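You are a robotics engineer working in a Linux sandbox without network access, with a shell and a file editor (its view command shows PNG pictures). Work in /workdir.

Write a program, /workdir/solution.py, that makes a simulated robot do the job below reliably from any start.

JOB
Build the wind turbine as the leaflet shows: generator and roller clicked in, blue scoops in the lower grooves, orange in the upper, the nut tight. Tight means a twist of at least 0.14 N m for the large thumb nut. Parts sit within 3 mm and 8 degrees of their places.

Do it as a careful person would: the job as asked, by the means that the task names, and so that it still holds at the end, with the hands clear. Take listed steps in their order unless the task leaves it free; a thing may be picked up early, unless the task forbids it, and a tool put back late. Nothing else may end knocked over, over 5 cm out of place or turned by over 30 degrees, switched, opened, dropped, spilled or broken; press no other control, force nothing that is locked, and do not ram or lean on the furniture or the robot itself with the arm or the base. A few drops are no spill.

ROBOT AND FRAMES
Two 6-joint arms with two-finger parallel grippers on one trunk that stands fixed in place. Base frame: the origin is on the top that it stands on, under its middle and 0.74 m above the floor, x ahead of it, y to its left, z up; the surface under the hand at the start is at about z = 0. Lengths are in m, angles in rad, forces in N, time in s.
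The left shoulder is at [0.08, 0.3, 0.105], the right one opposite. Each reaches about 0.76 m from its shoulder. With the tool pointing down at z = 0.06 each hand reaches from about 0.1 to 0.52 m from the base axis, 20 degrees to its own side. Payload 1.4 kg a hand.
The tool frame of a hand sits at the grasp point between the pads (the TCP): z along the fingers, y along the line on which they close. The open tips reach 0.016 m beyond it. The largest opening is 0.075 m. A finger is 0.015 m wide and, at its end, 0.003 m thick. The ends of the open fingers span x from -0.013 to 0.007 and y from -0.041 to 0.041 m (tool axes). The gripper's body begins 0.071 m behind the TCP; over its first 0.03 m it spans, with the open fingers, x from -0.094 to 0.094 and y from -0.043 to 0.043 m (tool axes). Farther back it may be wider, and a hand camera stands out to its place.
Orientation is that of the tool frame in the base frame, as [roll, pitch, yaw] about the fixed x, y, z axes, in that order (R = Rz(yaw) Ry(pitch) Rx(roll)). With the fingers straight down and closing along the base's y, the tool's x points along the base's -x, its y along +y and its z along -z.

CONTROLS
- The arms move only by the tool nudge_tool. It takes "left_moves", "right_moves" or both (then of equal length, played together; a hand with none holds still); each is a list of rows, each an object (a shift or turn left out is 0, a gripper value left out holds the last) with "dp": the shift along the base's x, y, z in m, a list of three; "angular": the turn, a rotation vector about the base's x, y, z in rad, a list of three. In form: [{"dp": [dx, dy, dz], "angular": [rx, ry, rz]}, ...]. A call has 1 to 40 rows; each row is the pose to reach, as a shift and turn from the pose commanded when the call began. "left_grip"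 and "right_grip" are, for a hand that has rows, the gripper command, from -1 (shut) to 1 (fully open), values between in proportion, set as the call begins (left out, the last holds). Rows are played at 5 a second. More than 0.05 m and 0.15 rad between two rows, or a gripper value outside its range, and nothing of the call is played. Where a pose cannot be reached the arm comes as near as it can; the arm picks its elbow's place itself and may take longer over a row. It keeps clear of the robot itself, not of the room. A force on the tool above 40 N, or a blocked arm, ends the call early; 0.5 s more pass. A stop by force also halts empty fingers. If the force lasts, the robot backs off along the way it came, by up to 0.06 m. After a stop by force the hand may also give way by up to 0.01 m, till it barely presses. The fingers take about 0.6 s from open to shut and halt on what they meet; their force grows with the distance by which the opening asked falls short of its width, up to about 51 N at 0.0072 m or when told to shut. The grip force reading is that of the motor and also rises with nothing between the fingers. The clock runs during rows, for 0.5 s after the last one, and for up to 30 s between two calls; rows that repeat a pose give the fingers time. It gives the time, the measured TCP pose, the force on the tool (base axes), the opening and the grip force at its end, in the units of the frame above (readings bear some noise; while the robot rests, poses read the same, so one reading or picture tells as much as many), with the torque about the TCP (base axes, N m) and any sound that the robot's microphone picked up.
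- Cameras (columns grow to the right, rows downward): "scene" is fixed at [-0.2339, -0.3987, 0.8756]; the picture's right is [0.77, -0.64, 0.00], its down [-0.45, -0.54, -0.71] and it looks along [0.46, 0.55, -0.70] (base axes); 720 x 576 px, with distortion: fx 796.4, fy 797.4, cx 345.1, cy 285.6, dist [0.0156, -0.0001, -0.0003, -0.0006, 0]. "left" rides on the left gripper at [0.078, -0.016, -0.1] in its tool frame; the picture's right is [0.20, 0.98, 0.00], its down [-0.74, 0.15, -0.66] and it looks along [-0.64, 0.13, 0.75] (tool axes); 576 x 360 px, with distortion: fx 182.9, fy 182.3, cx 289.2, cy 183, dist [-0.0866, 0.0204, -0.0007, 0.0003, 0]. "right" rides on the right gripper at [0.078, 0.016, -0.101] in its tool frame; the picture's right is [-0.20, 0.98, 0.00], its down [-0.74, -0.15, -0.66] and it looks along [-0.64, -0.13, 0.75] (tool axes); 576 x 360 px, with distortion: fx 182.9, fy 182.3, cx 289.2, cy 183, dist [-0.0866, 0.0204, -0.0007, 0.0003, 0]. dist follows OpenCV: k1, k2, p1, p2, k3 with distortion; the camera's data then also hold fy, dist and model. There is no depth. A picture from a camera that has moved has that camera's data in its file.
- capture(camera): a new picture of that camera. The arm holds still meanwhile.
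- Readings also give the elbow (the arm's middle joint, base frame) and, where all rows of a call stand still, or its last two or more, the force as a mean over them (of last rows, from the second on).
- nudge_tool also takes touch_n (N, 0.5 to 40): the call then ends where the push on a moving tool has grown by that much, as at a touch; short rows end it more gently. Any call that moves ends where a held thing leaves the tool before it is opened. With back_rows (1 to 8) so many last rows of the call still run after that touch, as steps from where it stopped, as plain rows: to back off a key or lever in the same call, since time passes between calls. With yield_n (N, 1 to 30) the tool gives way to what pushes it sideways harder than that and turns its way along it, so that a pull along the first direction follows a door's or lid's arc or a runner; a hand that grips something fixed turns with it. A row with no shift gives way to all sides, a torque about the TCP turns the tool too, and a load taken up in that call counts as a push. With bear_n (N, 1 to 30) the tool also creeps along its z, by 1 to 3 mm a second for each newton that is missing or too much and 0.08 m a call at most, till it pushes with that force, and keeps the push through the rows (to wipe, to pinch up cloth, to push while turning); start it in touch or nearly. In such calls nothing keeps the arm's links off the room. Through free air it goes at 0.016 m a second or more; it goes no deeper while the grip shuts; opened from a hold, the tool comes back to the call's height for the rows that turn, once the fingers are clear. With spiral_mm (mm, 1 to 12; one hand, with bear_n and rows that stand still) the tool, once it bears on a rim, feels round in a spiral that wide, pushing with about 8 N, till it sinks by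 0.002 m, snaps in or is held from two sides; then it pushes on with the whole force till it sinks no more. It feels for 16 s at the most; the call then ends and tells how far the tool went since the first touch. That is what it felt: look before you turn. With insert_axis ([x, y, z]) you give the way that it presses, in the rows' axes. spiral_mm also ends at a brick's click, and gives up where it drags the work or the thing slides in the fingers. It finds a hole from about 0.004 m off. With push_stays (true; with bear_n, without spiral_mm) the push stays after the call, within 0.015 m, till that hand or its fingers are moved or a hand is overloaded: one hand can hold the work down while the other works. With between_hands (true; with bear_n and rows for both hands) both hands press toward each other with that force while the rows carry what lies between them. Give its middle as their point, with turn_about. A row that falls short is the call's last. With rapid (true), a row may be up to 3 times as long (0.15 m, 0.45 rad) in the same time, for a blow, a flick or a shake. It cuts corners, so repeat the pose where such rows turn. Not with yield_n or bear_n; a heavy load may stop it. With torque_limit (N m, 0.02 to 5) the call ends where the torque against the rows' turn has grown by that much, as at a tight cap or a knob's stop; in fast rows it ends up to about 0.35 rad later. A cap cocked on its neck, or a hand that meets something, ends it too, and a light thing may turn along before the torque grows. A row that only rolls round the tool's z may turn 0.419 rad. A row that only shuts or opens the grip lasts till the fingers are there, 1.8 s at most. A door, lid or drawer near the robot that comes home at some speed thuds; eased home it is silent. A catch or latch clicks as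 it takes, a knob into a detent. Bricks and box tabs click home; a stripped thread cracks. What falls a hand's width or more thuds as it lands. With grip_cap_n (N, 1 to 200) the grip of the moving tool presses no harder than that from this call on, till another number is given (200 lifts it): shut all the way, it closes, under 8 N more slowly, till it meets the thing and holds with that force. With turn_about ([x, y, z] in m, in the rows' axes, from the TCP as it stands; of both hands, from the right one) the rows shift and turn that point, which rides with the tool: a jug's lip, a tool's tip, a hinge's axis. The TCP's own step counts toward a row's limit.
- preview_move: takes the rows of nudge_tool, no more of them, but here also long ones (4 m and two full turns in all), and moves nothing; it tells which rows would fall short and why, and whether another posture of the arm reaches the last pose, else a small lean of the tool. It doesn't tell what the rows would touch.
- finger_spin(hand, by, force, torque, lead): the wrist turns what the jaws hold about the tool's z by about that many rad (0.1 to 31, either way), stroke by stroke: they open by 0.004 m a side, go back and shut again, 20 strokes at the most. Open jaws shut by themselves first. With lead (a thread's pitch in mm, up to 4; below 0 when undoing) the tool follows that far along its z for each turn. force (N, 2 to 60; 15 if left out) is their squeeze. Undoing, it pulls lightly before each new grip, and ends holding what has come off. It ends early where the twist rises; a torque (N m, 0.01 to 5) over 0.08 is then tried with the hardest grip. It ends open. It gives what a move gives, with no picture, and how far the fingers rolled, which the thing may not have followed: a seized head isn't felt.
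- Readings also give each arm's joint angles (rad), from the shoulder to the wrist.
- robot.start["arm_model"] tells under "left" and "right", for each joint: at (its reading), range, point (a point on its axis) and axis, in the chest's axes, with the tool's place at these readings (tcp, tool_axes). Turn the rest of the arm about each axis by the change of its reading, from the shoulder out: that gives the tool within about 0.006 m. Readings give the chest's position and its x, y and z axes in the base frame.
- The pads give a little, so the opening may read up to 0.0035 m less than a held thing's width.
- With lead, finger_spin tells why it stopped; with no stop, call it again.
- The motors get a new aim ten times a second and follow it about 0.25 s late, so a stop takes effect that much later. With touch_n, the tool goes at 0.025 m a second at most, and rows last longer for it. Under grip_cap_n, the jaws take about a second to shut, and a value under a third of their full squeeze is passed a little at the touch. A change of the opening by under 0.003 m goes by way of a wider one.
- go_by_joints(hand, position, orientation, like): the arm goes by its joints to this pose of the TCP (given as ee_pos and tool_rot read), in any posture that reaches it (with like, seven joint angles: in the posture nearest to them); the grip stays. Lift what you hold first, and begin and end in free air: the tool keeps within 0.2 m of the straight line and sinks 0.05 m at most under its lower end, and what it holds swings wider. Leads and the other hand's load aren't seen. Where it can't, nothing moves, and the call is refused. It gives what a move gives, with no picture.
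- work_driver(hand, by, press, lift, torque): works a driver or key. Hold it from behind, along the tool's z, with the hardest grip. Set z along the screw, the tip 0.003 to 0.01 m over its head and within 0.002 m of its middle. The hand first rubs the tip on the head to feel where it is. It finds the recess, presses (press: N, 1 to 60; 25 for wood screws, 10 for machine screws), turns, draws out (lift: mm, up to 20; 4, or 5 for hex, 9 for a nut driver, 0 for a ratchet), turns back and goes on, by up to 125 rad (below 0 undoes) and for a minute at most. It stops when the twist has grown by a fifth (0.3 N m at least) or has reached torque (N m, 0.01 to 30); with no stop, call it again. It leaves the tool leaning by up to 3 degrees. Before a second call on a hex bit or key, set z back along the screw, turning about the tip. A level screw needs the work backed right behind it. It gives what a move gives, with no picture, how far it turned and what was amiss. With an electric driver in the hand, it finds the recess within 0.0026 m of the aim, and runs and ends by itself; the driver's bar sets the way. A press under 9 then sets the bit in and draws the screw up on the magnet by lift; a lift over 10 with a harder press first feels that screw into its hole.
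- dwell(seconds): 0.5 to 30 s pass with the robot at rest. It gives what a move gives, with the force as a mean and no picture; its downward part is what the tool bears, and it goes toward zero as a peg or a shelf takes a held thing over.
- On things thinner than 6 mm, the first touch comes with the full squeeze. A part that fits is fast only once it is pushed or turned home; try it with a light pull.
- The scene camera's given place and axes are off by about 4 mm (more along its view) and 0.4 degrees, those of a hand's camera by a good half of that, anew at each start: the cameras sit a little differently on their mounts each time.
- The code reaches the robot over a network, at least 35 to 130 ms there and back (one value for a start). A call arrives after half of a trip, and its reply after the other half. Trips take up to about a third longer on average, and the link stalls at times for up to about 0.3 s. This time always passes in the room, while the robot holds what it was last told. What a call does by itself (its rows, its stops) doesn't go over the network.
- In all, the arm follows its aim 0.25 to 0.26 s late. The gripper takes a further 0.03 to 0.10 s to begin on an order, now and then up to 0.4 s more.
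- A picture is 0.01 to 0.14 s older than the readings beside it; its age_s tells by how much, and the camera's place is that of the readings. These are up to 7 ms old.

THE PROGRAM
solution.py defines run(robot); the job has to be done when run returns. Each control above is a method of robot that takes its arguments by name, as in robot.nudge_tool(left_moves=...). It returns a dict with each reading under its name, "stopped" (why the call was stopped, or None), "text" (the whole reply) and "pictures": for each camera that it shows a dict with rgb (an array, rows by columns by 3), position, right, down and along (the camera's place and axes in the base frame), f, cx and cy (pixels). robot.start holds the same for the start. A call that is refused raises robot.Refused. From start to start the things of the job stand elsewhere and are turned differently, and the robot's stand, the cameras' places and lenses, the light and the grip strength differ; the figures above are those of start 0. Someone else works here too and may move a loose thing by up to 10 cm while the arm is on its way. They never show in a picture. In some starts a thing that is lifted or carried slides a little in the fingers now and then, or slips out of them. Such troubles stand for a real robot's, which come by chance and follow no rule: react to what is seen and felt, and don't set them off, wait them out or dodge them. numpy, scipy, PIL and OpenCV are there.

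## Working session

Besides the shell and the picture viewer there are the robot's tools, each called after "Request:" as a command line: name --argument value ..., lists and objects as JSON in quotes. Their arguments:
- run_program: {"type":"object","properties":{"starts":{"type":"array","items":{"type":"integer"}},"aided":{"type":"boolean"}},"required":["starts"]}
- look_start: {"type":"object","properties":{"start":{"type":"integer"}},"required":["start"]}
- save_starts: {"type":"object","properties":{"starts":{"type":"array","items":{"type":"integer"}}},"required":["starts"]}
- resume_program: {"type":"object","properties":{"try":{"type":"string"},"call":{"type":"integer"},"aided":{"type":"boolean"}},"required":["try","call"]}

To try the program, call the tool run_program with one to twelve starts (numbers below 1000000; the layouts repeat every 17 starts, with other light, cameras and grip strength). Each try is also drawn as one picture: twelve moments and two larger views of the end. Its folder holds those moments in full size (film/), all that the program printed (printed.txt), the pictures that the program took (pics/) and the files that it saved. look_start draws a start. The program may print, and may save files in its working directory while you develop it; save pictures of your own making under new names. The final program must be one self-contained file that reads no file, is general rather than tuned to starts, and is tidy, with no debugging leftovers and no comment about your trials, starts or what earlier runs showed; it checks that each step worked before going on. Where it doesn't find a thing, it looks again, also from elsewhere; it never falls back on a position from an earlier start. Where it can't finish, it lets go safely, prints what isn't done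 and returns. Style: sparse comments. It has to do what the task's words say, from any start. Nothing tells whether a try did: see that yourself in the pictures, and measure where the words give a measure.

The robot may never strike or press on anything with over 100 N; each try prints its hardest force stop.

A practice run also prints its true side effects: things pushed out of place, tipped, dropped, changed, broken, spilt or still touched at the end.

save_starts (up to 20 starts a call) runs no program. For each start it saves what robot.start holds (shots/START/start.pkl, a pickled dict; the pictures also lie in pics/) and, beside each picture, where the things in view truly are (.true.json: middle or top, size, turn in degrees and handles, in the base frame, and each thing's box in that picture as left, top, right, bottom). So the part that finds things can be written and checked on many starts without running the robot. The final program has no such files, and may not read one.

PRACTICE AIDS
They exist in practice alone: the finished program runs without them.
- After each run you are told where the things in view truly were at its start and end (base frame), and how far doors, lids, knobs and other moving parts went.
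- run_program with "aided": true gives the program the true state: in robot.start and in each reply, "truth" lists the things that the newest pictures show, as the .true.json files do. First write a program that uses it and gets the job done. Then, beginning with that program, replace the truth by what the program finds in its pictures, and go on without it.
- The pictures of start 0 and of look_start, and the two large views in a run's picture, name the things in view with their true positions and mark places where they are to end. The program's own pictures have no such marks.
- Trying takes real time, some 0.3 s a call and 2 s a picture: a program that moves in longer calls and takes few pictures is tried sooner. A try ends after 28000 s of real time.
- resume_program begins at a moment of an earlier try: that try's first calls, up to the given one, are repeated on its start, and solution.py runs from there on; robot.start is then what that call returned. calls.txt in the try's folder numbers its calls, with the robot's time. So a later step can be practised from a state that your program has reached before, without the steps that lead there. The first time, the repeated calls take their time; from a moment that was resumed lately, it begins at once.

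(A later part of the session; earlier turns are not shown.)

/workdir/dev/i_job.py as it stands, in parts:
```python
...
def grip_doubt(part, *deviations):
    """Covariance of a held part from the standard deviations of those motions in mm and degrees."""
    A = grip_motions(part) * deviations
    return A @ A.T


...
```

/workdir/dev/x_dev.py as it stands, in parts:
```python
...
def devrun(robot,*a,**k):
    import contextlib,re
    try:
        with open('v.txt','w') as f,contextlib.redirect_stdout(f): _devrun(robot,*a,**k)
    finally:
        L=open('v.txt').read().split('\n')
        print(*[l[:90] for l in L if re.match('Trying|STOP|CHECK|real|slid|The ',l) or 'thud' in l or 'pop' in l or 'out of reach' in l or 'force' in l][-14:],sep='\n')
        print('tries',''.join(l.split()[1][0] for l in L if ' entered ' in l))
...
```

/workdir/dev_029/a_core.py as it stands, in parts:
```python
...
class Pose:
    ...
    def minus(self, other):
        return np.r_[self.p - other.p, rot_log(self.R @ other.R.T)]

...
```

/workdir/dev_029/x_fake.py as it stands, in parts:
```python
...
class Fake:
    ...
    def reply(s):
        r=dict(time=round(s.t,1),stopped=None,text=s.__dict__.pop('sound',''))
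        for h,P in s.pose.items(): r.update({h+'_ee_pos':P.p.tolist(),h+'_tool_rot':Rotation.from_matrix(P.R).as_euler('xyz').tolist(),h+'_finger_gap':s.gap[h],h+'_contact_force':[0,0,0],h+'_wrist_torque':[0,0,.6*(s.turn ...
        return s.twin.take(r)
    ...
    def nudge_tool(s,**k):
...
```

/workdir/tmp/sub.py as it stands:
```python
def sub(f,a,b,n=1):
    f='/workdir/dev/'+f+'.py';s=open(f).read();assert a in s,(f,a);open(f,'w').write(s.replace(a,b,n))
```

```bash
cd /workdir && cat dev/g_cell.py dev/h_plan.py dev/x_dev.py
```

```text
from f_arm import *


# ------------------------------------------------------------ the workplace

KIT = {'disc': 1, 'blue': 3, 'orange': 3, 'plate': 2, 'wheel': 1, 'generator': 1, 'nut': 1, 'roller': 1, 'bearing': 1}
GOOD_MATCH = 0.5


class Cell:
    """What is known of the arms, the cameras and the things on the table."""

    def __init__(self, robot):
        self.robot, self.belief = robot, Belief()
        self.scene_camera = Node(camera_pose(robot.start['pictures']['scene']))
        self.belief.assume(self.scene_camera, doubt(3.5, 4.5, 0.3, 0.3))
        self.arms = [Arm(self, hand) for hand in SIDE]
        self.fixtures, self.bounds = [Node(Pose(), None, 'trunk')], [Node(Pose(), None, 'trunk margin')]
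        self.base, self.loose, self.fitted, self.clicks = None, [], [], 0

    def take(self, reply):
        for arm in self.arms:
            arm.read(reply)
        return self.listen(reply)

    def listen(self, reply):
        for line in reply['text'].splitlines():
            if line.startswith('heard'):
                self.clicks += line.count('snap') - line.count('pop')
        return reply

    def things(self):
        return [self.base] * bool(self.base) + self.fitted + self.loose + [arm.held for arm in self.arms if arm.held]

    def obstacles(self, arm=None):
        """All that stands on the table and, if an arm is given, the other arm."""
        others = [node for other in self.arms if arm not in (None, other) for node in (other.links, other.fittings, *other.fingers)]
        return self.fixtures + self.bounds + [self.base] * bool(self.base) + self.fitted + self.loose + others

    def scene(self, view):
        """All that may show in a view."""
        bodies = [node for arm in self.arms for node in (arm.links, arm.palm, *arm.fingers)]
        return self.fixtures + self.things() + bodies + [a.fittings for a in self.arms if a.camera is not view.node]

    def view(self, arm=None):
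        name = arm.hand if arm else 'scene'
        return View(self.listen(self.robot.capture(camera=name))['pictures'][name], arm.camera if arm else self.scene_camera)

    def sightings(self, views, things):
        return [(view, things, self.scene(view)) for view in views]

    def update(self, views, reaches=(5, 3, 2)):
        """Brings the belief in line with the views; gives the outlines, and the things that are not where expected."""
        things, before = self.things(), self.belief.snapshot()
        outlines = self.belief.fit(self.sightings(views, things), reaches)
        odd = [thing for thing in things if not agrees(outlines, thing, 0.45)]
        if odd:
            self.belief.restore(before)
            outlines = self.belief.fit(self.sightings(views, [thing for thing in things if thing not in odd]), reaches)
        for part in self.loose:
            self.belief.loosen(part, doubt(0.2, 0, 0, 2))
        return outlines, odd

    def look(self, *views, reaches=(5, 3, 2)):
        """Updates the belief, gives up loose parts that have gone, and seeks the missing ones."""
        odd = self.update(views, reaches)[1]
        for part in set(odd) & set(self.loose):
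            again = Belief().assume(part, doubt(4, yaw=15)).fit(self.sightings(views, [part]), (6, 3, 2))
            self.belief.assume(part, doubt(2, yaw=8))
            if not agrees(again, part, 0.65):
                self.loose.remove(part)
        for view in views:
            self.seek(view)
        return odd

    def missing(self, kind):
        return KIT[kind] - sum(thing.kind == kind for thing in self.things())

    def seek(self, view):
        low, high = (-0.03, self.base.world.p[1] - 0.45), (0.75, self.base.world.p[1] + 0.48)
        if view.node is not self.scene_camera:
            below = view.node.parent.world.p[:2]
            low, high = np.maximum(low, below - 0.3), np.minimum(high, below + 0.3)
        for kind in KIT:
            while self.missing(kind) and np.all(np.subtract(high, low) > 0.05):
                score, part = find(view, kind, self.scene(view), low, high)
                if score < GOOD_MATCH or score < 0.8 and overlaps(part, self.bounds):
                    break
                self.add_loose(part, view)

    def add_loose(self, part, view):
        self.belief.forget_all_but(self.things(), KIT)
        self.loose.append(part)
        SHAPES['other kit'].solids[0].clearings.append(self.base.world.local(part.world.p)[:2])
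        self.belief.assume(part, doubt(10, yaw=20)).fit([(view, [part], self.scene(view))], (2,))

    def find_base(self, view):
        score, base = find(view, 'base', self.scene(view), (0.1, -0.6), (0.65, 0.75))
        if score > 0.35:
            self.base = base
            self.fixtures.append(Node(Pose(), base, 'leaflets'))
            self.bounds += [Node(Pose(), base, kind) for kind in ('wall', 'other kit')]
            self.belief.assume(base, doubt(10, yaw=5)).fit([(view, [base], self.scene(view))], (4, 2))
            self.seek(view)

    def calibrate(self, arm, view):
        """The first match of a hand's view, which may be off by several degrees."""
        self.belief.fit([(view, arm.fingers, [arm.palm, *arm.fingers])], (6, 3, 2))
        before, results = self.belief.snapshot(), []
        for wrist in [(0, 0, 0), *itertools.product((-0.04, 0.04), repeat=3)]:
            guess = np.zeros(len(self.belief.cov))
            guess[self.belief.slots[arm.tool]][3:6] = wrist
            outlines = self.belief.fit([(view, self.things(), self.scene(view))], (20, 10, 5, 3), guess)
            found, count = matched(outlines)
            agreeing = sum(o.count >= 15 and o.found > 0.7 * o.count for o in outlines)
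            results.append((found / max(count, 1) * (agreeing >= 2), self.belief.snapshot()))
            self.belief.restore(before)
            if results[-1][0] > 0.75:
                break
        share, best = max(results, key=lambda result: result[0])
        if share > 0.6:
            self.belief.restore(best)
            arm.calibrated = True

    def lookouts(self, arm):
        """Postures from which the hand's camera sees the table, those that face the base first."""
        facing = heading(self.base.world.p - arm_root(arm.hand))
        for reach, height, tilt in ((0.2, 0.15, 0.1), (0.34, 0.15, 0.15), (0.27, 0.25, 0.45)):
            for turn in (0, -0.6, 0.6, -1.1, 1.1):
                posture = arm.posture(facing + turn * SIDE[arm.hand], reach, height, tilt, 0.4 * turn)
                if arm.tool.room(posture) > 0.02 and arm.clearance([posture], self.obstacles(arm))[0] > (0.02 if arm.calibrated else 0.04):
                    yield posture

    def survey(self, arm, done):
        for posture in self.lookouts(arm):
            if done():
                return
            try:
                arm.travel(posture)
            except Setback:
                continue
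            self.look(self.view())
            view = self.view(arm)
            if not arm.calibrated:
                self.calibrate(arm, view)
            if arm.calibrated:
                self.look(view, reaches=(10, 5, 3, 2))
                arm.surveys += 1

    def park(self, arm):
        if not arm.parked:
            postures = [arm.posture(bearing * SIDE[arm.hand], 0.25, 0.2, 0.3) for bearing in (1.2, 0.9, 0.6, 0.3, 0)]
            arm.travel(postures[np.minimum(arm.clearance(postures, self.obstacles(arm)), 0.05).argmax()])
            arm.parked = True

    def make_way_for(self, arm):
        self.park(self.arms[arm is self.arms[0]])

    def search(self, kind):
        """Looks round with one hand after the other till a loose part of this kind is known."""
        def known():
            return any(part.kind == kind for part in self.loose)

        if not known():
            self.look(self.view(self.arms[0]), self.view())
        for arm in self.arms:
            if not known():
                self.make_way_for(arm)
                self.survey(arm, known)
        if not known():
            raise Setback(f'no {kind} is in sight')

    def complete(self):
        return not any(self.missing(kind) for kind in KIT)

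    def explore(self):
        for arm in self.arms:
            arm.rise()
            arm.inch()
        self.find_base(self.view())
        for arm, turn in itertools.product(self.arms, (-0.5, 0.4)):
            if not self.base:
                arm.travel(arm.posture(turn * SIDE[arm.hand], 0.26, 0.3, 0.6))
                self.find_base(self.view())
        if not self.base:
            raise Setback('the base is not in sight')
        self.arms.sort(key=lambda arm: norm(self.base.world.p - arm_root(arm.hand)))
        builder, helper = self.arms
        self.park(helper)
        self.look(self.view())
        self.survey(builder, lambda: builder.surveys >= 3 and self.complete())
from g_cell import *


# --------------------------------------------------------- choosing grasps

# Width between the pads, height of the finger tips on the part (mm), leans of the hand, the best first (degrees), squeeze (N).
Hold = collections.namedtuple('Hold', 'width tip tilts squeeze')
HOLDS = {
    'generator': Hold(28, 9, (0, 10, 20, 35), 40), 'roller': Hold(14, 2, (10, 0, 20, 35), 40),
    'bearing': Hold(22, 1, (45, 40, 35, 25), 25), 'wheel': Hold(56, 1.5, (45, 40, 35, 25), 25),
    'plate': Hold(18, 43, (37, 42), 40), 'blue': Hold(2, 42, (30, 7, 40, 20, 0, 52), 30), 'orange': Hold(2, 42, (30, 40, 20, 10, 52), 30),
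    'disc': Hold(18, 4, (22, 30, 38), 40), 'nut': Hold(30, 2.5, (25, 32, 40), 25),
}
PINCH = np.array([0, 0, 0.012])
Plan = collections.namedtuple('Plan', 'cost arm part grasp spot')


def grasp_pose(point, yaw, tilt):
    """The tool's pose that has the lowest point of the finger tips at this point of a part."""
    R = hand_rotation(yaw, tilt)
    forward_by = min(7, 1 + tilt / DEG / 7)
    return Pose(point - R @ (forward_by, 0, 16) * MM + (7 - forward_by) * MM * np.sin(tilt) * UP, R)


def grasps(kind):
    """Ways to hold a part as (cost, the tool's pose in the part's frame)."""
    hold = HOLDS[kind]
    for rank, tilt in enumerate(np.array(hold.tilts) * DEG):
        if kind in SCOOPS:
            for arc, side in itertools.product(np.linspace(-45, 45, 7) * DEG, (-1, 1)):
                yaw = arc + side * np.pi / 2
                pinch = polar(arc, 15.4, hold.tip) + polar(yaw, 5.5 * tilt - 3.6)
                yield 0.3 * rank + arc ** 2, grasp_pose(pinch * MM, yaw, tilt)
        else:
            for yaw in np.arange(0, 120, 15) * DEG if kind == 'plate' else (0,):
                yield 0.5 * rank, grasp_pose(hold.tip * MM * UP, yaw, tilt)


def seated(kind, grasp):
    """The grasp once the pads have shut: they tip a scoop's curved wall a little outward."""
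    pinch = grasp(PINCH)
    tip = np.cross(unit(pinch * (1, 1, 0)), UP) * (2 * DEG if kind in SCOOPS else 0)
    return Pose(pinch, rot_exp(tip)) @ Pose(-pinch) @ grasp


def turns(kind):
    """Turns about its axis that leave a part as it was."""
    yaws = (0,) if kind in SCOOPS else THIRDS if kind == 'plate' else np.arange(0, 360, 12) * DEG
    return [upright((0, 0, 0), yaw) for yaw in yaws]


def open_gap(kind):
    return min((HOLDS[kind].width + 16) * MM, WIDEST)


def release_gap(kind):
    return (HOLDS[kind].width + 8) * MM


def hover_height(kind):
    return SHAPES[kind].height + (12 - HOLDS[kind].tip) * MM


def effort(arm, poses, rises, obstacles, gap, slack=1.0):
    """How awkward each tool pose is, taken at each of these heights above it; infinite where it can't be taken."""
    postures = [[arm.tool.angles_for(pose.raised(dz)) for dz in rises] for pose in poses]
    room = np.array([min(map(arm.tool.room, column)) for column in postures])
    costs, within = np.full(len(poses), np.inf), np.flatnonzero(room > 0.04 * slack)
    if len(within):
        free = arm.clearance([q for i in within for q in postures[i]], obstacles, gap).reshape(len(within), -1).min(1)
        wrist = np.array([postures[i][0][4:] for i in within])
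        costs[within] = np.where(free > 2.5 * MM * slack, 0.1 / room[within] + 8 * MM / np.clip(free, MM, 0.03) + 0.15 * norm(wrist) ** 2, np.inf)
    return costs


def easiest(arm, places, holds, rises, obstacles, gap):
    """For each grasp, the least effort among these poses of the part, and the number of that pose."""
    costs = effort(arm, [place @ grasp for grasp in holds for place in places], rises, obstacles, gap).reshape(len(holds), -1)
    return costs.min(1), costs.argmin(1)


def free_spots(cell, kind, without, count=10):
    """Places on the table that have room for a part and lie well within the reach of the building arm."""
    root = arm_root(cell.arms[0].hand) * (1, 1, 0)
    spots = np.array([root + polar(a, r, 0.01) for a in np.arange(-80, 81, 5) * DEG for r in np.arange(0.22, 0.47, 0.03)])
    room = np.min([solid.distance(thing.world.local(spots)) for thing in cell.fixtures + cell.bounds + cell.things()
                   if thing is not without for solid in thing.shape.solids], axis=0) - SHAPES[kind].radius
    merit = np.where(room > 0.015, np.minimum(room, 0.06) - 0.1 * norm(spots - cell.base.world.p), -np.inf)
    chosen = []
    while len(chosen) < count and np.isfinite(merit.max()):
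        chosen.append(spots[merit.argmax()] * (1, 1, 0))
        merit[norm(spots - chosen[-1]) < 0.08] = -np.inf
    return chosen


def standing(kind, spots):
    """Different poses of a part on these spots."""
    span = 360 if kind in SCOOPS else 120 if kind == 'plate' else 1
    return [upright(spot, yaw) for spot in spots for yaw in np.arange(0, span, 30) * DEG]


def table_efforts(arm, part, poses, holds):
    """The least effort for each pose of a part on the table and each grasp, and the turn that goes with it."""
    kind, obstacles = part.kind, [thing for thing in arm.cell.obstacles() if thing is not part]
    results = [easiest(arm, [pose @ turn for turn in turns(kind)], holds, (0, hover_height(kind)), obstacles, open_gap(kind))
               for pose in poses]
    return np.array([costs for costs, _ in results]), np.array([turn for _, turn in results])


def plan_fetch(cell, kind, holds, own_costs, fitting_costs):
    """The easiest way to get a part into the building hand: at once, or by way of a spot on the table."""
    builder, plans = cell.arms[0], []
    parts = [part for part in cell.loose if part.kind == kind]
    for part in parts:
        (costs,), (turn,) = table_efforts(builder, part, [part.world], holds)
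        best = np.argmin(costs + own_costs + fitting_costs)
        plans.append(Plan((costs + own_costs + fitting_costs)[best], builder, part, turns(kind)[turn[best]] @ holds[best], None))
    finals = np.argsort(own_costs + fitting_costs)[:2]
    for arm, detour in zip(cell.arms, (3, 6)):
        for part in parts:
            if min(plan.cost for plan in plans) < (own_costs + fitting_costs).min() + detour + 1.5:
                break
            (costs,), (turn,) = table_efforts(arm, part, [part.world], holds)
            firsts = [i for i in np.argsort(costs + 0.3 * own_costs)[:3] if np.isfinite(costs[i])]
            poses = standing(kind, free_spots(cell, kind, part))
            if firsts and poses:
                onward = table_efforts(builder, part, poses, [holds[i] for i in finals])[0] + (own_costs + fitting_costs)[finals]
                totals = table_efforts(arm, part, poses, [holds[i] for i in firsts])[0] + costs[firsts] + onward.min(1)[:, None]
                totals += 2 * norm([pose.p - part.world.p for pose in poses])[:, None]
                spot, first = np.unravel_index(totals.argmin(), totals.shape)
                best = firsts[first]
                plans.append(Plan(totals.min() + detour, arm, part, turns(kind)[turn[best]] @ holds[best], poses[spot]))
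    plan = min(plans, key=lambda plan: plan.cost)
    if np.isinf(plan.cost):
        raise Setback(f'there is no way to grasp the {kind}')
    return plan
import os
os.environ['OPENBLAS_NUM_THREADS']='1'
from x_util import *
import g_cell
from g_cell import *
LOG=[1]
class Tap:
    def __init__(s,robot,n=0): s.r=robot;s.start=robot.start;s.Refused=robot.Refused;s.n=n;s.t=robot.start.get('time',0);s.truth=robot.start.get('truth') or [];s.last=robot.start;LOG[0] and pickle.dump((n,robot.start),open('start.pkl','wb'))
    def __getattr__(s,name):
        if name.startswith('_') or name=='r': raise AttributeError(name)
        def call(**k):
            s.n+=1;r=getattr(s.r,name)(**k);s.t=r.get('time',s.t)
            if name=='capture': s.truth=(s.truth if s.prev=='capture' else [])+(r.get('truth') or [])
            else: s.last=r;s.truth=r.get('truth') or s.truth
            s.prev=name
            if LOG[0]:
                with open('log.pkl','ab') as f: pickle.dump((s.n,name,k,dict(r,pictures={c:{a:b for a,b in p.items() if a!='rgb'} for c,p in (r.get('pictures') or {}).items()})),f)
            extra=[l for l in r['text'].split('\n') if l and not l.startswith(('stops so far','time','left_','right_','chest','left joints','right joints'))] if name!='capture' else [l for l in r['text'].split('\n') if l.startswith('heard')]
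            if extra: print(f'  [{s.n} t{s.t}]',' | '.join(extra)[:300])
            return r
        return call
    prev=''
def err(cell,t):
    c=[x for x in cell.robot.truth if KIND.get(x['name'])==t.kind]
    if not c: return None
    mid=t.world((.009*(t.kind in SCOOPS),0,t.shape.height/2))
    x=min(c,key=lambda x:norm(mid-x['centre']))
    if norm(mid-x['centre'])>.03 and len(c)<KIT[t.kind]: return None
    e=list(((mid-x['centre'])*1000).round(1))
    if t.kind in('plate',)+SCOOPS: e.append(round(wrap(t.world.yaw-true_pose(x).yaw,2*np.pi/(3 if t.kind=='plate' else 1))/DEG,1))
    return '('+' '.join(f'{v:g}' for v in e)+(f' tilt {x["tilt"]}/{t.world.lean/DEG:.1f}' if x['tilt'] or t.world.lean>.01 else '')+')'
_update=Cell.update
VERBOSE=[0]
def update(self,views,reaches=(5,3,2)):
    t0=time.time();o,odd=_update(self,views,reaches);r=self.robot
    for v in views: cv2.imwrite(f'v{r.n:04d}_{"s" if v.node is self.scene_camera else "h"}.jpg',overlay(v,o,2)[...,::-1] if v.node is self.scene_camera else overlay(v,o,2)[::-1,::-1,::-1])
    if odd or VERBOSE[0]: print(f'  [{r.n} t{r.t}] look',matched(o),f'{time.time()-t0:.1f}s','ODD' if odd else '',*[f'{t.kind}{err(self,t)}' for t in odd])
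    return o,odd
Cell.update=update
_add=Cell.add_loose
def add_loose(self,part,view):
    _add(self,part,view);print(f'  [{self.robot.n}] found',part.kind,(part.world.p[:2]*1000).round(),err(self,part))
Cell.add_loose=add_loose
def save(job,tag):
    cell=getattr(job,'cell',job);r=cell.robot;cell.robot=None
    pickle.dump((job,r.n),open(f'state_{tag}.pkl','wb'));cell.robot=r;print(f'SAVED {tag} at call {r.n} t{r.t}')
def load(robot,path):
    job,n=pickle.load(open('/workdir/runs/'+path+'.pkl','rb'));cell=getattr(job,'cell',job);cell.robot=Tap(robot,n)
    SHAPES['other kit']=cell.bounds[-1].shape
    for t in cell.things()+cell.fixtures+cell.bounds: t.shape=SHAPES[t.kind]
    return job
def report(cell): print('errors',*[f'{t.kind}{err(cell,t)}' for t in cell.things()[1:]])
from i_job import *
def truth_of(cell,t):
    c=[x for x in cell.robot.truth if KIND.get(x['name'])==t.kind]
    mid=t.world((.009*(t.kind in SCOOPS),0,t.shape.height/2))
    return min(c,key=lambda x:norm(mid-x['centre'])) if c else None
def f1(v): return ' '.join(f'{x:.1f}'.replace('.0','') for x in v)
def gauge(cell):
    if not hasattr(cell,'true_shaft'):
        e=[t.world((.009*(t.kind in SCOOPS),0,t.shape.height/2))-x['centre'] for t in cell.loose for x in [truth_of(cell,t)] if x]
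        e=[v for v in e if norm(v)<.02]
        if len(e)<3: return np.zeros(3)
        cell.true_shaft=np.r_[np.round((cell.base.world.p-np.median(e,0)-(.045,.025,0))[:2]/.05)*.05+(.045,.025),0]
    return cell.base.world.p-cell.true_shaft
def tell(cell,t,tag=''):
    x=truth_of(cell,t);b=gauge(cell);mid=t.world((.009*(t.kind in SCOOPS),0,t.shape.height/2))
    print(f'[{cell.robot.n}]',tag,t.kind,'est',f1((t.world.p-cell.base.world.p)*1000),'lean',f1(t.world.R[:2,2]/DEG),*(('| err',f1((mid-b-x['centre'])*1e3),'| z',f1(np.array(x['foot_top_z'])*1000),'yaw',x['yaw'],'tilt',x['tilt']) if x else ()))
def note(self,tag):
    cell=self.cell;a=cell.arms[0];part=a.held or cell.fitted[-1]
    x=truth_of(cell,part);b=gauge(cell);mid=part.world((.009*(part.kind in SCOOPS),0,part.shape.height/2))
    print(f'[{cell.robot.n}]',part.kind,tag,'off',f1((part.world.p-self.seat.world.p)*1e3),*(('| err',f1((mid-b-x['centre'])*1e3),'| foot',round(x['foot_top_z'][0]*1e3),'tilt',x['tilt'],f'({part.world.lean/DEG:.1f})') if x else ()),'| F',f1(a.force))
import i_job,h_plan,f_arm,e_find
for m in (i_job,h_plan,g_cell,f_arm,e_find): m.debug=print;m.note=note
def devrun(robot,*a,**k):
    import contextlib,re
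    try:
        with open('v.txt','w') as f,contextlib.redirect_stdout(f): _devrun(robot,*a,**k)
    finally:
        L=open('v.txt').read().split('\n')
        print(*[l[:90] for l in L if re.match('Trying|STOP|CHECK|real|slid|The ',l) or 'thud' in l or 'pop' in l or 'out of reach' in l or 'force' in l][-14:],sep='\n')
        print('tries',''.join(l.split()[1][0] for l in L if ' entered ' in l))
def _devrun(robot,state=None,upto=14):
    t0=time.time()
    if state: cell=load(robot,state)
    else:
        cell=Cell(Tap(robot));persist(cell,cell.explore,2);gauge(cell);save(cell,'s0')
    try:
        for k,step in list(enumerate(LEAFLET))[len(cell.fitted):upto]:
            persist(cell,Step(cell,*step).run);tell(cell,cell.fitted[-1],'done');save(cell,f's{k+1}')
    except (Setback,robot.Refused) as e: print('STOPPED',e);save(cell,'end')
    withdraw(cell);print('real',round(time.time()-t0),'clicks',cell.clicks)
AIDED=[1]
def load_hold(robot,path):
    cell,n,arm,part,grasp=pickle.load(open('/workdir/runs/'+path+'.pkl','rb'));cell.robot=Tap(robot,n);SHAPES['other kit']=cell.bounds[-1].shape
    for t in cell.things()+cell.fixtures+cell.bounds+[x for a in cell.arms for x in a.fingers+[a.palm]]: t.shape=SHAPES[t.kind]
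    take_over(arm,part,grasp);return cell

class Replay:
    class Refused(Exception): pass
    def __init__(s,run,after=0):
        import glob
        s.dir='/workdir/runs/'+run;LOG[0]=0;s.log=[];f=open(s.dir+'/log.pkl','rb');s.start=pickle.load(open(s.dir+'/start.pkl','rb'))[1]
        pics=(sorted((p for p in glob.glob(s.dir+'/pics/*.png') if '/000_' not in p),key=lambda p:int(p.split('/')[-1].split('_')[0])))
        while f.peek(1):
            n,name,k,r=pickle.load(f)
            s.log.append((n,name,k,r))
        for n,_,_,r in s.log[::-1]:
            for c,p in r['pictures'].items():
                if pics: p['file']=pics.pop();assert c in p['file'],(n,c,p['file'])
        s.by={e[0]:e for e in s.log};s.n=max(after,s.log[0][0]-1)
    def get(s,n):
        r=s.by[n][3]
        return dict(r,pictures={c:dict(p,rgb=cv2.imread(p['file'])[...,::-1]) for c,p in r['pictures'].items()})
    def __getattr__(s,name):
        if name.startswith('_'): raise AttributeError(name)
        def call(**k):
            s.n+=1
            if s.n not in s.by or s.by[s.n][1]!=name: raise EOFError(f'replay ends at {s.n} {name}')
            return s.get(s.n)
        return call
```

```bash
cd /workdir && cat tmp/sub.py && PYTHONPATH=tmp python3 -c "
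from sub import sub
sub('i_job','grip_doubt(part, 2, 0.3, 4, 1, 5, 4)','grip_doubt(part, 0.8, 0.3, 4, 1, 2.5, 4)')
" ; grep -n "wide = " dev/i_job.py; python3 -c "import solution"; cat dev/x_fake.py dev/x_util.py; cat tmp/t32.py; df -h /workdir | tail -1; du -sh runs
```

```text
def sub(f,a,b,n=1):
    f='/workdir/dev/'+f+'.py';s=open(f).read();assert a in s,(f,a);open(f,'w').write(s.replace(a,b,n))
25:    wide = grip_doubt(part, 0.8, 0.3, 4, 1, 2.5, 4)
"""Kinematic stand-in for the robot, to debug program logic offline."""
from x_dev import *
LOG[0]=0
RGB=np.array(list(COLOURS.values()),np.float32)
WIDTH={'generator':28,'roller':14,'bearing':22,'wheel':56,'plate':18,'blue':2,'orange':2,'disc':18,'nut':30}
class Fake:
    class Refused(Exception): pass
    def __init__(s,i):
        s.start,s.parts,s.base=load_start(i);s.t=0;s.rng=np.random.default_rng(i);s.twin=Cell(s);s.arms={a.hand:a for a in s.twin.arms}
        s.twin.base=s.base;s.twin.loose=s.parts;s.twin.fixtures.append(Node(Pose(),s.base,'leaflets'));s.turn=0
        for k in KIT:
            while s.twin.missing(k):
                p=s.base.world.p+[s.rng.uniform(-.2,.12),s.rng.uniform(-.3,.35),0]
                if all(norm(p-t.world.p)>t.shape.radius+SHAPES[k].radius+.025 for t in s.twin.things()) and norm(p[:2]-(.06,.3))>.18: s.parts.append(Node(Pose(p),None,k))
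        s.pose={h:a.reading for h,a in s.arms.items()};s.cmd=dict(s.pose);s.gap={h:.075 for h in SIDE};s.held={h:None for h in SIDE}
        for a in s.arms.values(): a.tool.correct(s.rng.normal(size=24)*np.sqrt(Tool.VARIANCE)*.6,0)
        s.pics=dict(s.start['pictures']);s.start=dict(s.start,pictures={c:s.capture(c)['pictures'][c] for c in s.pics},truth=s.truth())
    def truth(s):
        N={v:k for k,v in KIND.items()}
        return [dict(name=N[t.kind],centre=t.world((.009*(t.kind in SCOOPS),0,t.shape.height/2)).tolist(),yaw=t.world.yaw/DEG-90*(t.kind in SCOOPS),tilt=round(t.world.lean/DEG),foot_top_z=[t.world.p[2],0]) for t in s.parts]
    def capture(s,camera):
        node=s.twin.scene_camera if camera=='scene' else s.arms[camera].camera;pic=s.pics[camera];v=View(pic,node);h,w=pic['rgb'].shape[:2]
        if 'rays' not in pic: pic['rays']=v.rays(np.stack(np.meshgrid(np.arange(w),np.arange(h)),-1).astype(float))@node.world.R
        im=RGB[cast(s.twin.scene(v),node.world.p,pic['rays']@node.world.R.T)[1]].reshape(h,w,3)
        return dict(pictures={camera:dict(pic,rgb=cv2.GaussianBlur(im,(0,0),.8).astype(np.uint8))},text='',truth=s.truth())
    def reply(s):
        r=dict(time=round(s.t,1),stopped=None,text=s.__dict__.pop('sound',''))
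        for h,P in s.pose.items(): r.update({h+'_ee_pos':P.p.tolist(),h+'_tool_rot':Rotation.from_matrix(P.R).as_euler('xyz').tolist(),h+'_finger_gap':s.gap[h],h+'_contact_force':[0,0,0],h+'_wrist_torque':[0,0,.6*(s.turn>6)],h+'_grip_force':0})
        return s.twin.take(r)
    def floor(s,t):
        if norm((t.world.p-s.base.world.p)[:2])>.045: return 0
        return dict(generator=16,roller=42,bearing=37,wheel=45,plate=58+56*any(x.kind=='plate' and x is not t and x.world.p[2]>.03 for x in s.parts),blue=61,orange=117,disc=170,nut=184)[t.kind]*MM
    def go_by_joints(s,hand,position,orientation): s.pose[hand]=s.cmd[hand]=Pose(position,Rotation.from_euler('xyz',orientation).as_matrix());return s.reply()
    def dwell(s,seconds): s.t+=seconds;return s.reply()
    def nudge_tool(s,**k):
        for h,a in s.arms.items():
            rows=k.get(h+'_moves')
            if not rows: continue
            st=np.array([[0]*6]+[r['dp']+r['angular'] for r in rows]);ps=[s.cmd[h].plus(x) for x in st];d=np.array([b.minus(c) for c,b in zip(ps,ps[1:])])
            assert len(rows)<=40 and norm(d[:,:3]).max()<=.05 and norm(d[:,3:]).max()<=.15,d
            g=k.get(h+'_grip');t=s.held[h]
            if g is not None:
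                g=.0375*(g+1)
                if t and g>s.gap[h]:
                    W=t.world;z=s.floor(t);t.parent=None;t.state=upright((*W.p[:2],z),W.yaw);s.held[h]=t=None;print(f'   (fake: fell {(W.p[2]-z)*1000:.0f} mm)')
                elif not t:
                    for x in s.parts:
                        if g<WIDTH[x.kind]*MM<s.gap[h] and min(q.distance(x.world.local(a.tool.world([(0.003,0,.012)])))[0] for q in x.shape.solids)<.003:
                            x.state=a.tool.world.inv()@x.world;x.parent=a.tool;s.held[h]=t=x;s.gap[h]=WIDTH[x.kind]*MM-.0005;break
                if not t: s.gap[h]=g
            s.pose[h]=s.cmd[h]=ps[-1];s.t+=.2*len(rows)+.5
            if t:
                s.reply();s.pose[h]=s.pose[h].raised(max(0,s.floor(t)-t.world.p[2]));s.turn+='torque_limit' in k
                if t.kind in CLICKERS and s.floor(t)>max(t.world.p[2],0) and not hasattr(t,'snap'): t.snap=s.sound='heard: snap'
        return s.reply()
import sys,pickle,time
sys.path.insert(0,'/workdir/dev')
from c_vision import *
from x_sheet import sheet
np.set_printoptions(precision=2,suppress=True,linewidth=200)
KIND={'ball bearing':'bearing','drive wheel':'wheel','rotor plate':'plate','blue scoop':'blue','orange scoop':'orange','rotor disc':'disc','generator':'generator','drive roller':'roller','large thumb nut':'nut'}
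def true_pose(t):
    k=KIND[t['name']];yaw=t['yaw']*DEG;p=np.array([*t['centre'][:2],t['foot_top_z'][0]])
    if k in('blue','orange'):
        yaw+=np.pi/2;p=p-polar(yaw,.009)
    return upright(p,yaw)
def true_nodes(truth):
    out=[]
    for t in truth:
        if t['name'] in KIND:
            k=KIND[t['name']];out.append(Node(true_pose(t),None,k))
    return out
def read_pose(r,h): return Pose(r[h+'_ee_pos'],Rotation.from_euler('xyz',r[h+'_tool_rot']).as_matrix())
def rgb_of(view): return np.clip(cv2.transform(view.image,np.linalg.inv(OPPONENT)),0,255).astype(np.uint8)
def overlay(view,outlines,z=2,crop=None):
    im=rgb_of(view);x0=y0=0
    if crop is not None:
        x0,y0,x1,y1=[int(v) for v in crop];x0=max(x0,0);y0=max(y0,0);im=im[y0:y1,x0:x1]
    im=cv2.resize(im,None,fx=z,fy=z,interpolation=cv2.INTER_CUBIC)
    for o in outlines:
        if o.view is not view or not o.count: continue
        miss,w,_=o.misfit(1);pts=o.thing.world(o.points)
        for p,m,ww in zip((view.project(pts)-(x0,y0)+.5)*z-.5,miss,w):
            if abs(p).max()<1e4: cv2.circle(im,(int(p[0]*16),int(p[1]*16)),12,(0,255,0) if abs(m)<1 and ww>0 else (255,0,255),-1,cv2.LINE_AA,4)
    return im

def masked(view,scene,im=None):
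    im=rgb_of(view) if im is None else im
    h,w=im.shape[:2];px=np.stack(np.meshgrid(np.arange(w),np.arange(h)),-1).reshape(-1,2).astype(float)
    m=(cast(scene,view.node.world.p,view.rays(px))[1].reshape(h,w)==PAINT['unknown']).astype(np.uint8)
    im[cv2.morphologyEx(m,cv2.MORPH_GRADIENT,np.ones((2,2)))>0]=(255,255,0);return im
import json
SH={0:(.345,.125),1:(.345,.175),2:(.345,.275),3:(.295,.025),4:(.295,.075),5:(.345,.075),6:(.345,.175),7:(.345,.125),8:(.345,.225),9:(.345,.075),10:(.295,.125),11:(.345,.175),12:(.345,.175),13:(.345,.175),14:(.295,.125),15:(.345,.275),16:(.345,.475)}
SAVED=list(range(34))+[50,67,84]
def load_start(i):
    d=pickle.load(open(f'/workdir/shots/{i}/start.pkl','rb'));tr={}
    for j in [k for k in SAVED if k%17==i%17]:
        for c in ('scene','left','right'):
            for t in json.load(open(f'/workdir/shots/{j}/pics/000_{c}.true.json'))['things']:
                if t['name'] in KIND and not any(n==t['name'] and norm(np.array(p)-t['centre'])<.005 for n,p in tr): tr[(t['name'],tuple(t['centre']))]=t
    return d,true_nodes(tr.values()),Node(upright([*SH[i%17],0],-np.pi/2),None,'base')
def gripper_nodes(tool,gap): return [Node(Pose((0,s*gap/2,0)),tool,k) for s,k in ((1,'finger+'),(-1,'finger-'),(0,'palm'))]
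import sys,os;sys.path.insert(0,'/workdir/dev');os.chdir('/workdir/tmp/f')
from x_fake import *
np.set_printoptions(precision=1)
def mk(i):
    d,parts,base=load_start(i);r=type('R',(),dict(start=d));cell=Cell(r);cell.base=base;cell.loose=parts
    SHAPES['other kit'].solids[0].clearings=[base.world.local(p.world.p)[:2] for p in parts]
    cell.fixtures.append(Node(Pose(), base, 'leaflets'));cell.bounds = [Node(Pose(), base, kind) for kind in ('wall', 'other kit')]
    return cell
if __name__=='__main__':
  for i in map(int,sys.argv[1:]):
    cell=mk(i);out=[];t0=time.time()
    for step in LEAFLET:
        st=Step(cell,*step);k=st.kind;own,holds=zip(*grasps(k));E=st.efforts(holds,1.5);part=Node(Pose(),None,k);best=E.min(0).argmin()
        if any(p.kind==k for p in cell.loose):
            try:
                p=plan_fetch(cell,k,holds,np.array(own),E.min(1));part=p.part;out.append(f'{k[:3]} {p.cost:.1f}'+(p.arm.hand[0].upper() if p.spot else ''))
                if not p.spot: best=st.efforts([p.grasp])[0].argmin()
            except Setback: part=[p for p in cell.loose if p.kind==k][0];out.append(f'{k[:3]} NONE fit{E.min():.1f} {(part.world.p[:2]*1e3).round()} {part.world.yaw/DEG:.0f}')
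            cell.loose.remove(part)
        else: out.append(f'{k[:3]} -{E.min():.1f}')
        part.state,part.parent=st.seats[best].state,st.seats[best].parent;cell.fitted.append(part)
    print(i,', '.join(out),round(time.time()-t0),flush=True)
/dev/vda        252G  3.0G   79G   4% /
1.4G	runs
```

```bash
cd /workdir && PYTHONPATH=tmp python3 - <<'EOF'
from sub import sub
sub('x_fake',"def go_by_joints(s,hand,position,orientation): s.pose[hand]=s.cmd[hand]=Pose(position,Rotation.from_euler('xyz',orientation).as_matrix());return s.reply()",
"""def go_by_joints(s,hand,position,orientation,like=None):
        d=Pose(position,Rotation.from_euler('xyz',orientation).as_matrix()).minus(s.cmd[hand]);return s.nudge_tool(**{hand+'_moves':[dict(dp=d[:3].tolist(),angular=d[3:].tolist())]})""")
sub('x_fake',"h+'_grip_force':0}","h+'_grip_force':0,h+'_joint angles':[0]*7}")
EOF
sed -i "s/cell.bounds = \[Node/cell.bounds += [Node/; s/E=st.efforts(holds,1.5)/E=st.efforts([seated(k,g) for g in holds],1.5)/" tmp/t32.py
(OPENBLAS_NUM_THREADS=1 timeout 550 python3 tmp/t32.py 0 1 2 3 4 5 6 7 8 9 10 11 12 13 14 15 16 > tmp/plan.txt 2>&1 &) ; cd tmp/f && timeout 500 python3 -c "
import sys;sys.path.insert(0,'/workdir/dev')
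from x_fake import *
devrun(Fake(0))
"; cat ../plan.txt
```

```text
Trying again: the nut did not get tight.
Trying again: no nut is in sight.
Trying again: no nut is in sight.
Trying again: no nut is in sight.
Trying again: no nut is in sight.
STOPPED no nut is in sight
real 465 clicks 2
tries grbwpbbbpooodn
0 gen 7.0L, rol 2.4, bea 1.7, whe 1.5, pla 2.0, blu 2.6, blu 3.4, blu 3.7, pla 1.6, ora 1.9, ora 2.1, ora 2.6, dis 2.5, nut 1.8 2
1 gen 2.8, rol 2.4, bea 1.9, whe 1.3, pla 2.2, blu 1.7, blu 2.4, blu 2.8, pla 1.9, ora 1.5, ora 2.1, ora 2.6, dis 2.6, nut 1.8 2
2 gen 2.5, rol 2.4, bea 1.6, whe 1.3, pla 2.0, blu 2.3, blu 2.6, blu 3.0, pla 2.2, ora 1.8, ora 2.1, ora 2.6, dis 2.6, nut 1.8 3
3 gen 10.6R, rol 2.4, bea 2.2, whe 1.5, pla 2.1, blu 2.6, blu 3.6, blu 5.9, pla 1.6, ora 1.9, ora 2.5, ora 6.6L, dis 2.8, nut 1.8 3
4 gen 2.5, rol 10.8R, bea 1.6, whe 1.6, pla 2.1, blu 2.4, blu 7.0L, blu 6.8L, pla 1.9, ora 1.8, ora 2.0, ora 10.5R, dis 2.6, nut 3.0 4
5 gen 2.9, rol 7.4L, bea 2.1, whe 1.3, pla 2.0, blu 1.8, blu 2.6, blu 7.4L, pla 1.6, ora 1.6, ora 1.7, ora 1.9, dis 2.6, nut 2.6 3
6 gen 2.8, rol 3.5, bea 1.5, whe 1.2, pla 2.0, blu 2.5, blu 2.7, blu 2.8, pla 1.6, ora 1.7, ora 2.2, ora 3.4, dis 2.6, nut 2.8 3
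7 gen 3.7, rol 5.2, bea 1.6, whe 1.7, pla 2.0, blu 2.0, blu 3.6, blu 7.0L, pla 1.6, ora 1.4, ora 3.4, ora 7.5L, dis 2.6, nut 1.8 4
8 gen 2.7, rol 4.2, bea 1.6, whe 1.7, pla 2.1, blu 2.1, blu 2.5, blu 4.3, pla 1.8, ora 2.5, ora 2.8, ora 3.9, dis 2.5, nut 1.8 2
9 gen 2.6, rol 10.3R, bea 1.6, whe 1.4, pla 2.0, blu 1.8, blu 6.9L, blu 8.1L, pla 1.7, ora 2.0, ora 2.1, ora 3.1, dis 2.6, nut 1.8 4
10 gen 3.1, rol 7.1L, bea 2.5, whe 1.7, pla 2.2, blu 1.8, blu 2.9, blu 6.7L, pla 1.6, ora 1.8, ora 2.2, ora 3.0, dis 2.5, nut 3.4 3
11 gen 2.8, rol 2.4, bea 1.6, whe 1.2, pla 2.2, blu 2.4, blu 2.4, blu 3.9, pla 1.7, ora 2.2, ora 3.1, ora 7.5L, dis 2.5, nut 2.0 2
12 gen 2.8, rol 7.4L, bea 1.9, whe 1.7, pla 2.0, blu 2.0, blu 2.4, blu 4.4, pla 1.7, ora 1.5, ora 2.2, ora 2.4, dis 2.5, nut 1.8 3
13 gen 2.4, rol 2.7, bea 1.7, whe 11.4R, pla 2.1, blu 2.6, blu 2.6, blu 6.7L, pla 1.7, ora 1.8, ora 2.4, ora 3.4, dis 2.5, nut 2.2 3
14 gen 2.9, rol 2.5, bea 1.7, whe 1.6, pla 2.1, blu 2.2, blu 2.5, blu 7.6L, pla 1.6, ora 1.8, ora 2.6, ora 3.0, dis 2.7, nut 1.9 2
15 gen 2.7, rol 2.6, bea 1.7, whe 1.5, pla 2.1, blu 2.4, blu 3.1, blu 9.4L, pla 1.9, ora 1.9, ora 2.5, ora 4.2, dis 2.6, nut 1.8 3
16 gen 2.6, rol 2.9, bea 1.9, whe 1.1, pla 2.0, blu 2.4, blu 2.7, blu 3.8, pla 1.7, ora 2.0, ora 2.8, ora 6.2L, dis 2.3, nut 1.8 2
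```

Request:
run_program --starts '[1,4,5,6]' --aided true

```text
start 1: the program ran to its end; ended at 122 s after 79 calls; force stops 7, the hardest at 52 N; side effects: none; picture: runs/035_start1/film.png
truly, at the start (base frame, m): ball bearing middle [0.272, 0.067, 0.004], turned -53.0 degrees; drive wheel middle [0.157, 0.029, 0.007], turned -38.0 degrees; rotor plate middle [0.414, 0.321, 0.028], turned -73.0 degrees; blue scoop middle [0.185, -0.063, 0.026], turned 15.0 degrees; blue scoop middle [0.37, -0.075, 0.026], turned 123.0 degrees; blue scoop middle [0.264, 0.256, 0.026], turned -3.0 degrees; rotor plate middle [0.457, 0.149, 0.028], turned -160.0 degrees; orange scoop middle [0.273, 0.338, 0.026], turned -44.0 degrees; orange scoop middle [0.212, -0.116, 0.026], turned 49.0 degrees; orange scoop middle [0.442, -0.079, 0.026], turned 136.0 degrees; rotor disc middle [0.208, 0.442, 0.007], turned 156.0 degrees; generator middle [0.132, -0.116, 0.018], turned -60.0 degrees; drive roller middle [0.391, 0.009, 0.006], turned -84.0 degrees; large thumb nut middle [0.453, -0.003, 0.008], turned -56.0 degrees; axle keeper middle [0.395, -0.32, 0.005], turned -90.0 degrees; axle keeper middle [0.395, -0.26, 0.005], turned -90.0 degrees
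truly, at the end (base frame, m): ball bearing middle [0.272, 0.067, 0.004], turned -53.0 degrees; drive wheel middle [0.157, 0.029, 0.007], turned -38.0 degrees; rotor plate middle [0.414, 0.321, 0.028], turned -73.0 degrees; blue scoop middle [0.185, -0.063, 0.026], turned 15.0 degrees; blue scoop middle [0.37, -0.075, 0.026], turned 123.0 degrees; blue scoop middle [0.264, 0.256, 0.026], turned -3.0 degrees; rotor plate middle [0.457, 0.149, 0.028], turned -160.0 degrees; orange scoop middle [0.273, 0.338, 0.026], turned -44.0 degrees; orange scoop middle [0.212, -0.116, 0.026], turned 49.0 degrees; orange scoop middle [0.442, -0.079, 0.026], turned 136.0 degrees; rotor disc middle [0.208, 0.442, 0.007], turned 156.0 degrees; generator middle [0.345, 0.14, 0.035], turned -49.0 degrees; drive roller middle [0.391, 0.009, 0.006], turned -84.0 degrees; large thumb nut middle [0.453, -0.003, 0.008], turned -56.0 degrees; turbine leaflet middle [0.645, 0.149, 0.133], turned -91.0 degrees; wheel axle middle [0.285, -0.31, 0.022], turned -90.0 degrees
Trying again: the generator did not click.
  [74 t110.8] stopped in row 6 (left hand): the force on the tool passed its limit at 49 N
Trying again: the arm stopped short (stopped in row 6 (left hand): the force on the tool p
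  [75 t112.6] stopped in row 6 (left hand): the force on the tool passed its limit at 50 N
Trying again: the arm stopped short (stopped in row 6 (left hand): the force on the tool p
  [76 t114.4] stopped in row 6 (left hand): the force on the tool passed its limit at 52 N
Trying again: the arm stopped short (stopped in row 6 (left hand): the force on the tool p
  [77 t116.2] stopped in row 6 (left hand): the force on the tool passed its limit at 49 N
Trying again: the arm stopped short (stopped in row 6 (left hand): the force on the tool p
  [78 t117.8] stopped in row 6 (left hand): the force on the tool passed its limit at 51 N
STOPPED the arm stopped short (stopped in row 6 (left hand): the force on the tool passed 
  [79 t121.9] stopped in row 6 (left hand): the force on the tool passed its limit at 46 N
The left arm stays where it is: the arm stopped short (stopped in row 6 (left hand): the f
real 122 clicks 0
tries g

start 4: the program ran to its end; ended at 1201 s after 852 calls; force stops 0; side effects: none; picture: runs/035_start4/film.png
truly, at the start (base frame, m): ball bearing middle [0.192, -0.059, 0.004], turned 53.0 degrees; drive wheel middle [0.185, 0.156, 0.007], turned 130.0 degrees; rotor plate middle [0.409, 0.326, 0.028], turned -81.0 degrees; blue scoop middle [0.337, -0.17, 0.026], turned -66.0 degrees; blue scoop middle [0.412, -0.088, 0.026], turned -44.0 degrees; blue scoop middle [0.252, -0.058, 0.026], turned -81.0 degrees; rotor plate middle [0.412, 0.022, 0.028], turned 92.0 degrees; orange scoop middle [0.556, -0.204, 0.026], turned -41.0 degrees; orange scoop middle [0.162, 0.019, 0.026], turned -74.0 degrees; orange scoop middle [0.18, -0.229, 0.026], turned 62.0 degrees; rotor disc middle [0.249, 0.373, 0.007], turned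 -26.0 degrees; generator middle [0.274, 0.251, 0.018], turned 140.0 degrees; drive roller middle [0.05, -0.064, 0.006], turned 10.0 degrees; large thumb nut middle [0.368, 0.153, 0.008], turned -60.0 degrees; solar battery middle [0.421, -0.318, 0.011], turned 90.0 degrees; bumper middle [0.345, -0.305, 0.007], turned -90.0 degrees
truly, at the end (base frame, m): rotor plate middle [0.295, 0.075, 0.086], turned -92.0 degrees; blue scoop middle [0.265, 0.083, 0.087], turned 148.0 degrees; rotor plate middle [0.295, 0.075, 0.142], turned 88.0 degrees; orange scoop middle [0.273, 0.053, 0.143], turned -152.0 degrees; orange scoop middle [0.287, 0.104, 0.143], turned 88.0 degrees; rotor disc middle [0.295, 0.075, 0.177], turned -110.0 degrees; large thumb nut middle [0.295, 0.075, 0.192], turned 50.0 degrees; wheel axle middle [0.235, -0.41, 0.022], turned -90.0 degrees; wheel axle middle [0.235, -0.33, 0.022], turned -90.0 degrees; axle keeper middle [0.345, -0.42, 0.005], turned -90.0 degrees; axle keeper middle [0.345, -0.36, 0.005], turned -90.0 degrees; buggy chassis middle [0.405, -0.61, 0.028], turned -90.0 degrees; bumper middle [0.345, -0.305, 0.007], turned -90.0 degrees; twin cell holder middle [0.44, -0.41, 0.009], turned -90.0 degrees; solar battery middle [0.421, -0.318, 0.011], turned 90.0 degrees; cell rest middle [0.445, -0.318, 0.003], turned -90.0 degrees
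real 1144 clicks 2
tries grbbwpbbbbpooodn

start 5: the program ran to its end; ended at 1061 s after 756 calls; force stops 0; side effects: none; picture: runs/035_start5/film.png
truly, at the start (base frame, m): ball bearing middle [0.409, -0.06, 0.004], turned 112.0 degrees; drive wheel middle [0.34, 0.242, 0.007], turned 34.0 degrees; rotor plate middle [0.475, 0.213, 0.028], turned -90.0 degrees; blue scoop middle [0.191, 0.121, 0.026], turned -56.0 degrees; blue scoop middle [0.285, -0.135, 0.026], turned 180.0 degrees; blue scoop middle [0.293, -0.08, 0.026], turned 140.0 degrees; rotor plate middle [0.46, 0.074, 0.028], turned 36.0 degrees; orange scoop middle [0.265, -0.198, 0.026], turned 124.0 degrees; orange scoop middle [0.143, -0.109, 0.026], turned 52.0 degrees; orange scoop middle [0.236, -0.024, 0.026], turned -28.0 degrees; rotor disc middle [0.383, 0.388, 0.007], turned -58.0 degrees; generator middle [0.257, 0.035, 0.018], turned 121.0 degrees; drive roller middle [0.499, -0.077, 0.006], turned -137.0 degrees; large thumb nut middle [0.368, -0.214, 0.008], turned -47.0 degrees; bumper middle [0.395, -0.305, 0.007], turned -90.0 degrees; axle keeper middle [0.395, -0.36, 0.005], turned -90.0 degrees
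truly, at the end (base frame, m): rotor plate middle [0.345, 0.075, 0.086], turned -95.0 degrees; blue scoop middle [0.352, 0.044, 0.087], turned -94.0 degrees; blue scoop middle [0.315, 0.084, 0.087], turned 144.0 degrees; rotor plate middle [0.345, 0.075, 0.142], turned 92.0 degrees; orange scoop middle [0.324, 0.051, 0.143], turned -149.0 degrees; orange scoop middle [0.335, 0.105, 0.143], turned 91.0 degrees; rotor disc middle [0.345, 0.075, 0.177], turned -93.0 degrees; generator middle [0.345, 0.04, 0.034], turned 73.0 degrees; large thumb nut middle [0.345, 0.075, 0.192], turned 25.0 degrees; wheel axle middle [0.285, -0.41, 0.022], turned -90.0 degrees; wheel axle middle [0.285, -0.33, 0.022], turned -90.0 degrees; axle keeper middle [0.395, -0.42, 0.005], turned -90.0 degrees; axle keeper middle [0.395, -0.36, 0.005], turned -90.0 degrees; buggy chassis middle [0.455, -0.61, 0.028], turned -90.0 degrees; bumper middle [0.395, -0.305, 0.007], turned -90.0 degrees; twin cell holder middle [0.49, -0.41, 0.009], turned -90.0 degrees
Trying again: the plate slipped out of the fingers.
real 1031 clicks 2
tries grbwpbbbpooodn

start 6: the program ran to its end; ended at 1064 s after 712 calls; force stops 0; side effects: none; picture: runs/035_start6/film.png
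truly, at the start (base frame, m): ball bearing middle [0.366, -0.088, 0.004], turned -1.0 degrees; drive wheel middle [0.233, 0.041, 0.007], turned 48.0 degrees; rotor plate middle [0.458, 0.365, 0.028], turned 109.0 degrees; blue scoop middle [0.259, 0.329, 0.026], turned 103.0 degrees; blue scoop middle [0.237, 0.265, 0.026], turned 38.0 degrees; blue scoop middle [0.223, 0.153, 0.026], turned -127.0 degrees; rotor plate middle [0.473, 0.187, 0.028], turned -88.0 degrees; orange scoop middle [0.178, -0.149, 0.026], turned -68.0 degrees; orange scoop middle [0.469, 0.037, 0.026], turned 120.0 degrees; orange scoop middle [0.412, 0.012, 0.026], turned 79.0 degrees; rotor disc middle [0.181, 0.463, 0.007], turned 124.0 degrees; generator middle [0.176, 0.282, 0.018], turned -62.0 degrees; drive roller middle [0.309, 0.252, 0.006], turned -118.0 degrees; large thumb nut middle [0.41, -0.152, 0.008], turned 164.0 degrees; axle keeper middle [0.395, -0.32, 0.005], turned -90.0 degrees; axle keeper middle [0.395, -0.26, 0.005], turned -90.0 degrees
truly, at the end (base frame, m): rotor plate middle [0.345, 0.175, 0.142], turned 90.0 degrees; blue scoop middle [0.352, 0.144, 0.087], turned -93.0 degrees; blue scoop middle [0.314, 0.183, 0.087], turned 147.0 degrees; rotor plate middle [0.345, 0.175, 0.086], turned -93.0 degrees; orange scoop middle [0.375, 0.168, 0.143], turned -28.0 degrees; orange scoop middle [0.324, 0.153, 0.143], turned -151.0 degrees; rotor disc middle [0.345, 0.175, 0.177], turned 40.0 degrees; generator middle [0.345, 0.14, 0.034], turned -158.0 degrees; large thumb nut middle [0.345, 0.175, 0.192], turned -87.0 degrees; wheel axle middle [0.285, -0.31, 0.022], turned -90.0 degrees; buggy chassis middle [0.455, -0.51, 0.028], turned -90.0 degrees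; wheel axle middle [0.285, -0.23, 0.022], turned -90.0 degrees; axle keeper middle [0.395, -0.32, 0.005], turned -90.0 degrees; axle keeper middle [0.395, -0.26, 0.005], turned -90.0 degrees; roof panel middle [0.485, -0.688, 0.014], turned -90.0 degrees; twin cell holder middle [0.49, -0.31, 0.009], turned -90.0 degrees
  [23 t63.6] left hand out of reach, approached as far as the arm can: row 40 (row 40: the
slid 8.7 13.6 [-0.01 -0.   -6.34  0.39 -0.23  0.36]
real 992 clicks 2
tries grbwpbbbpooodn
```

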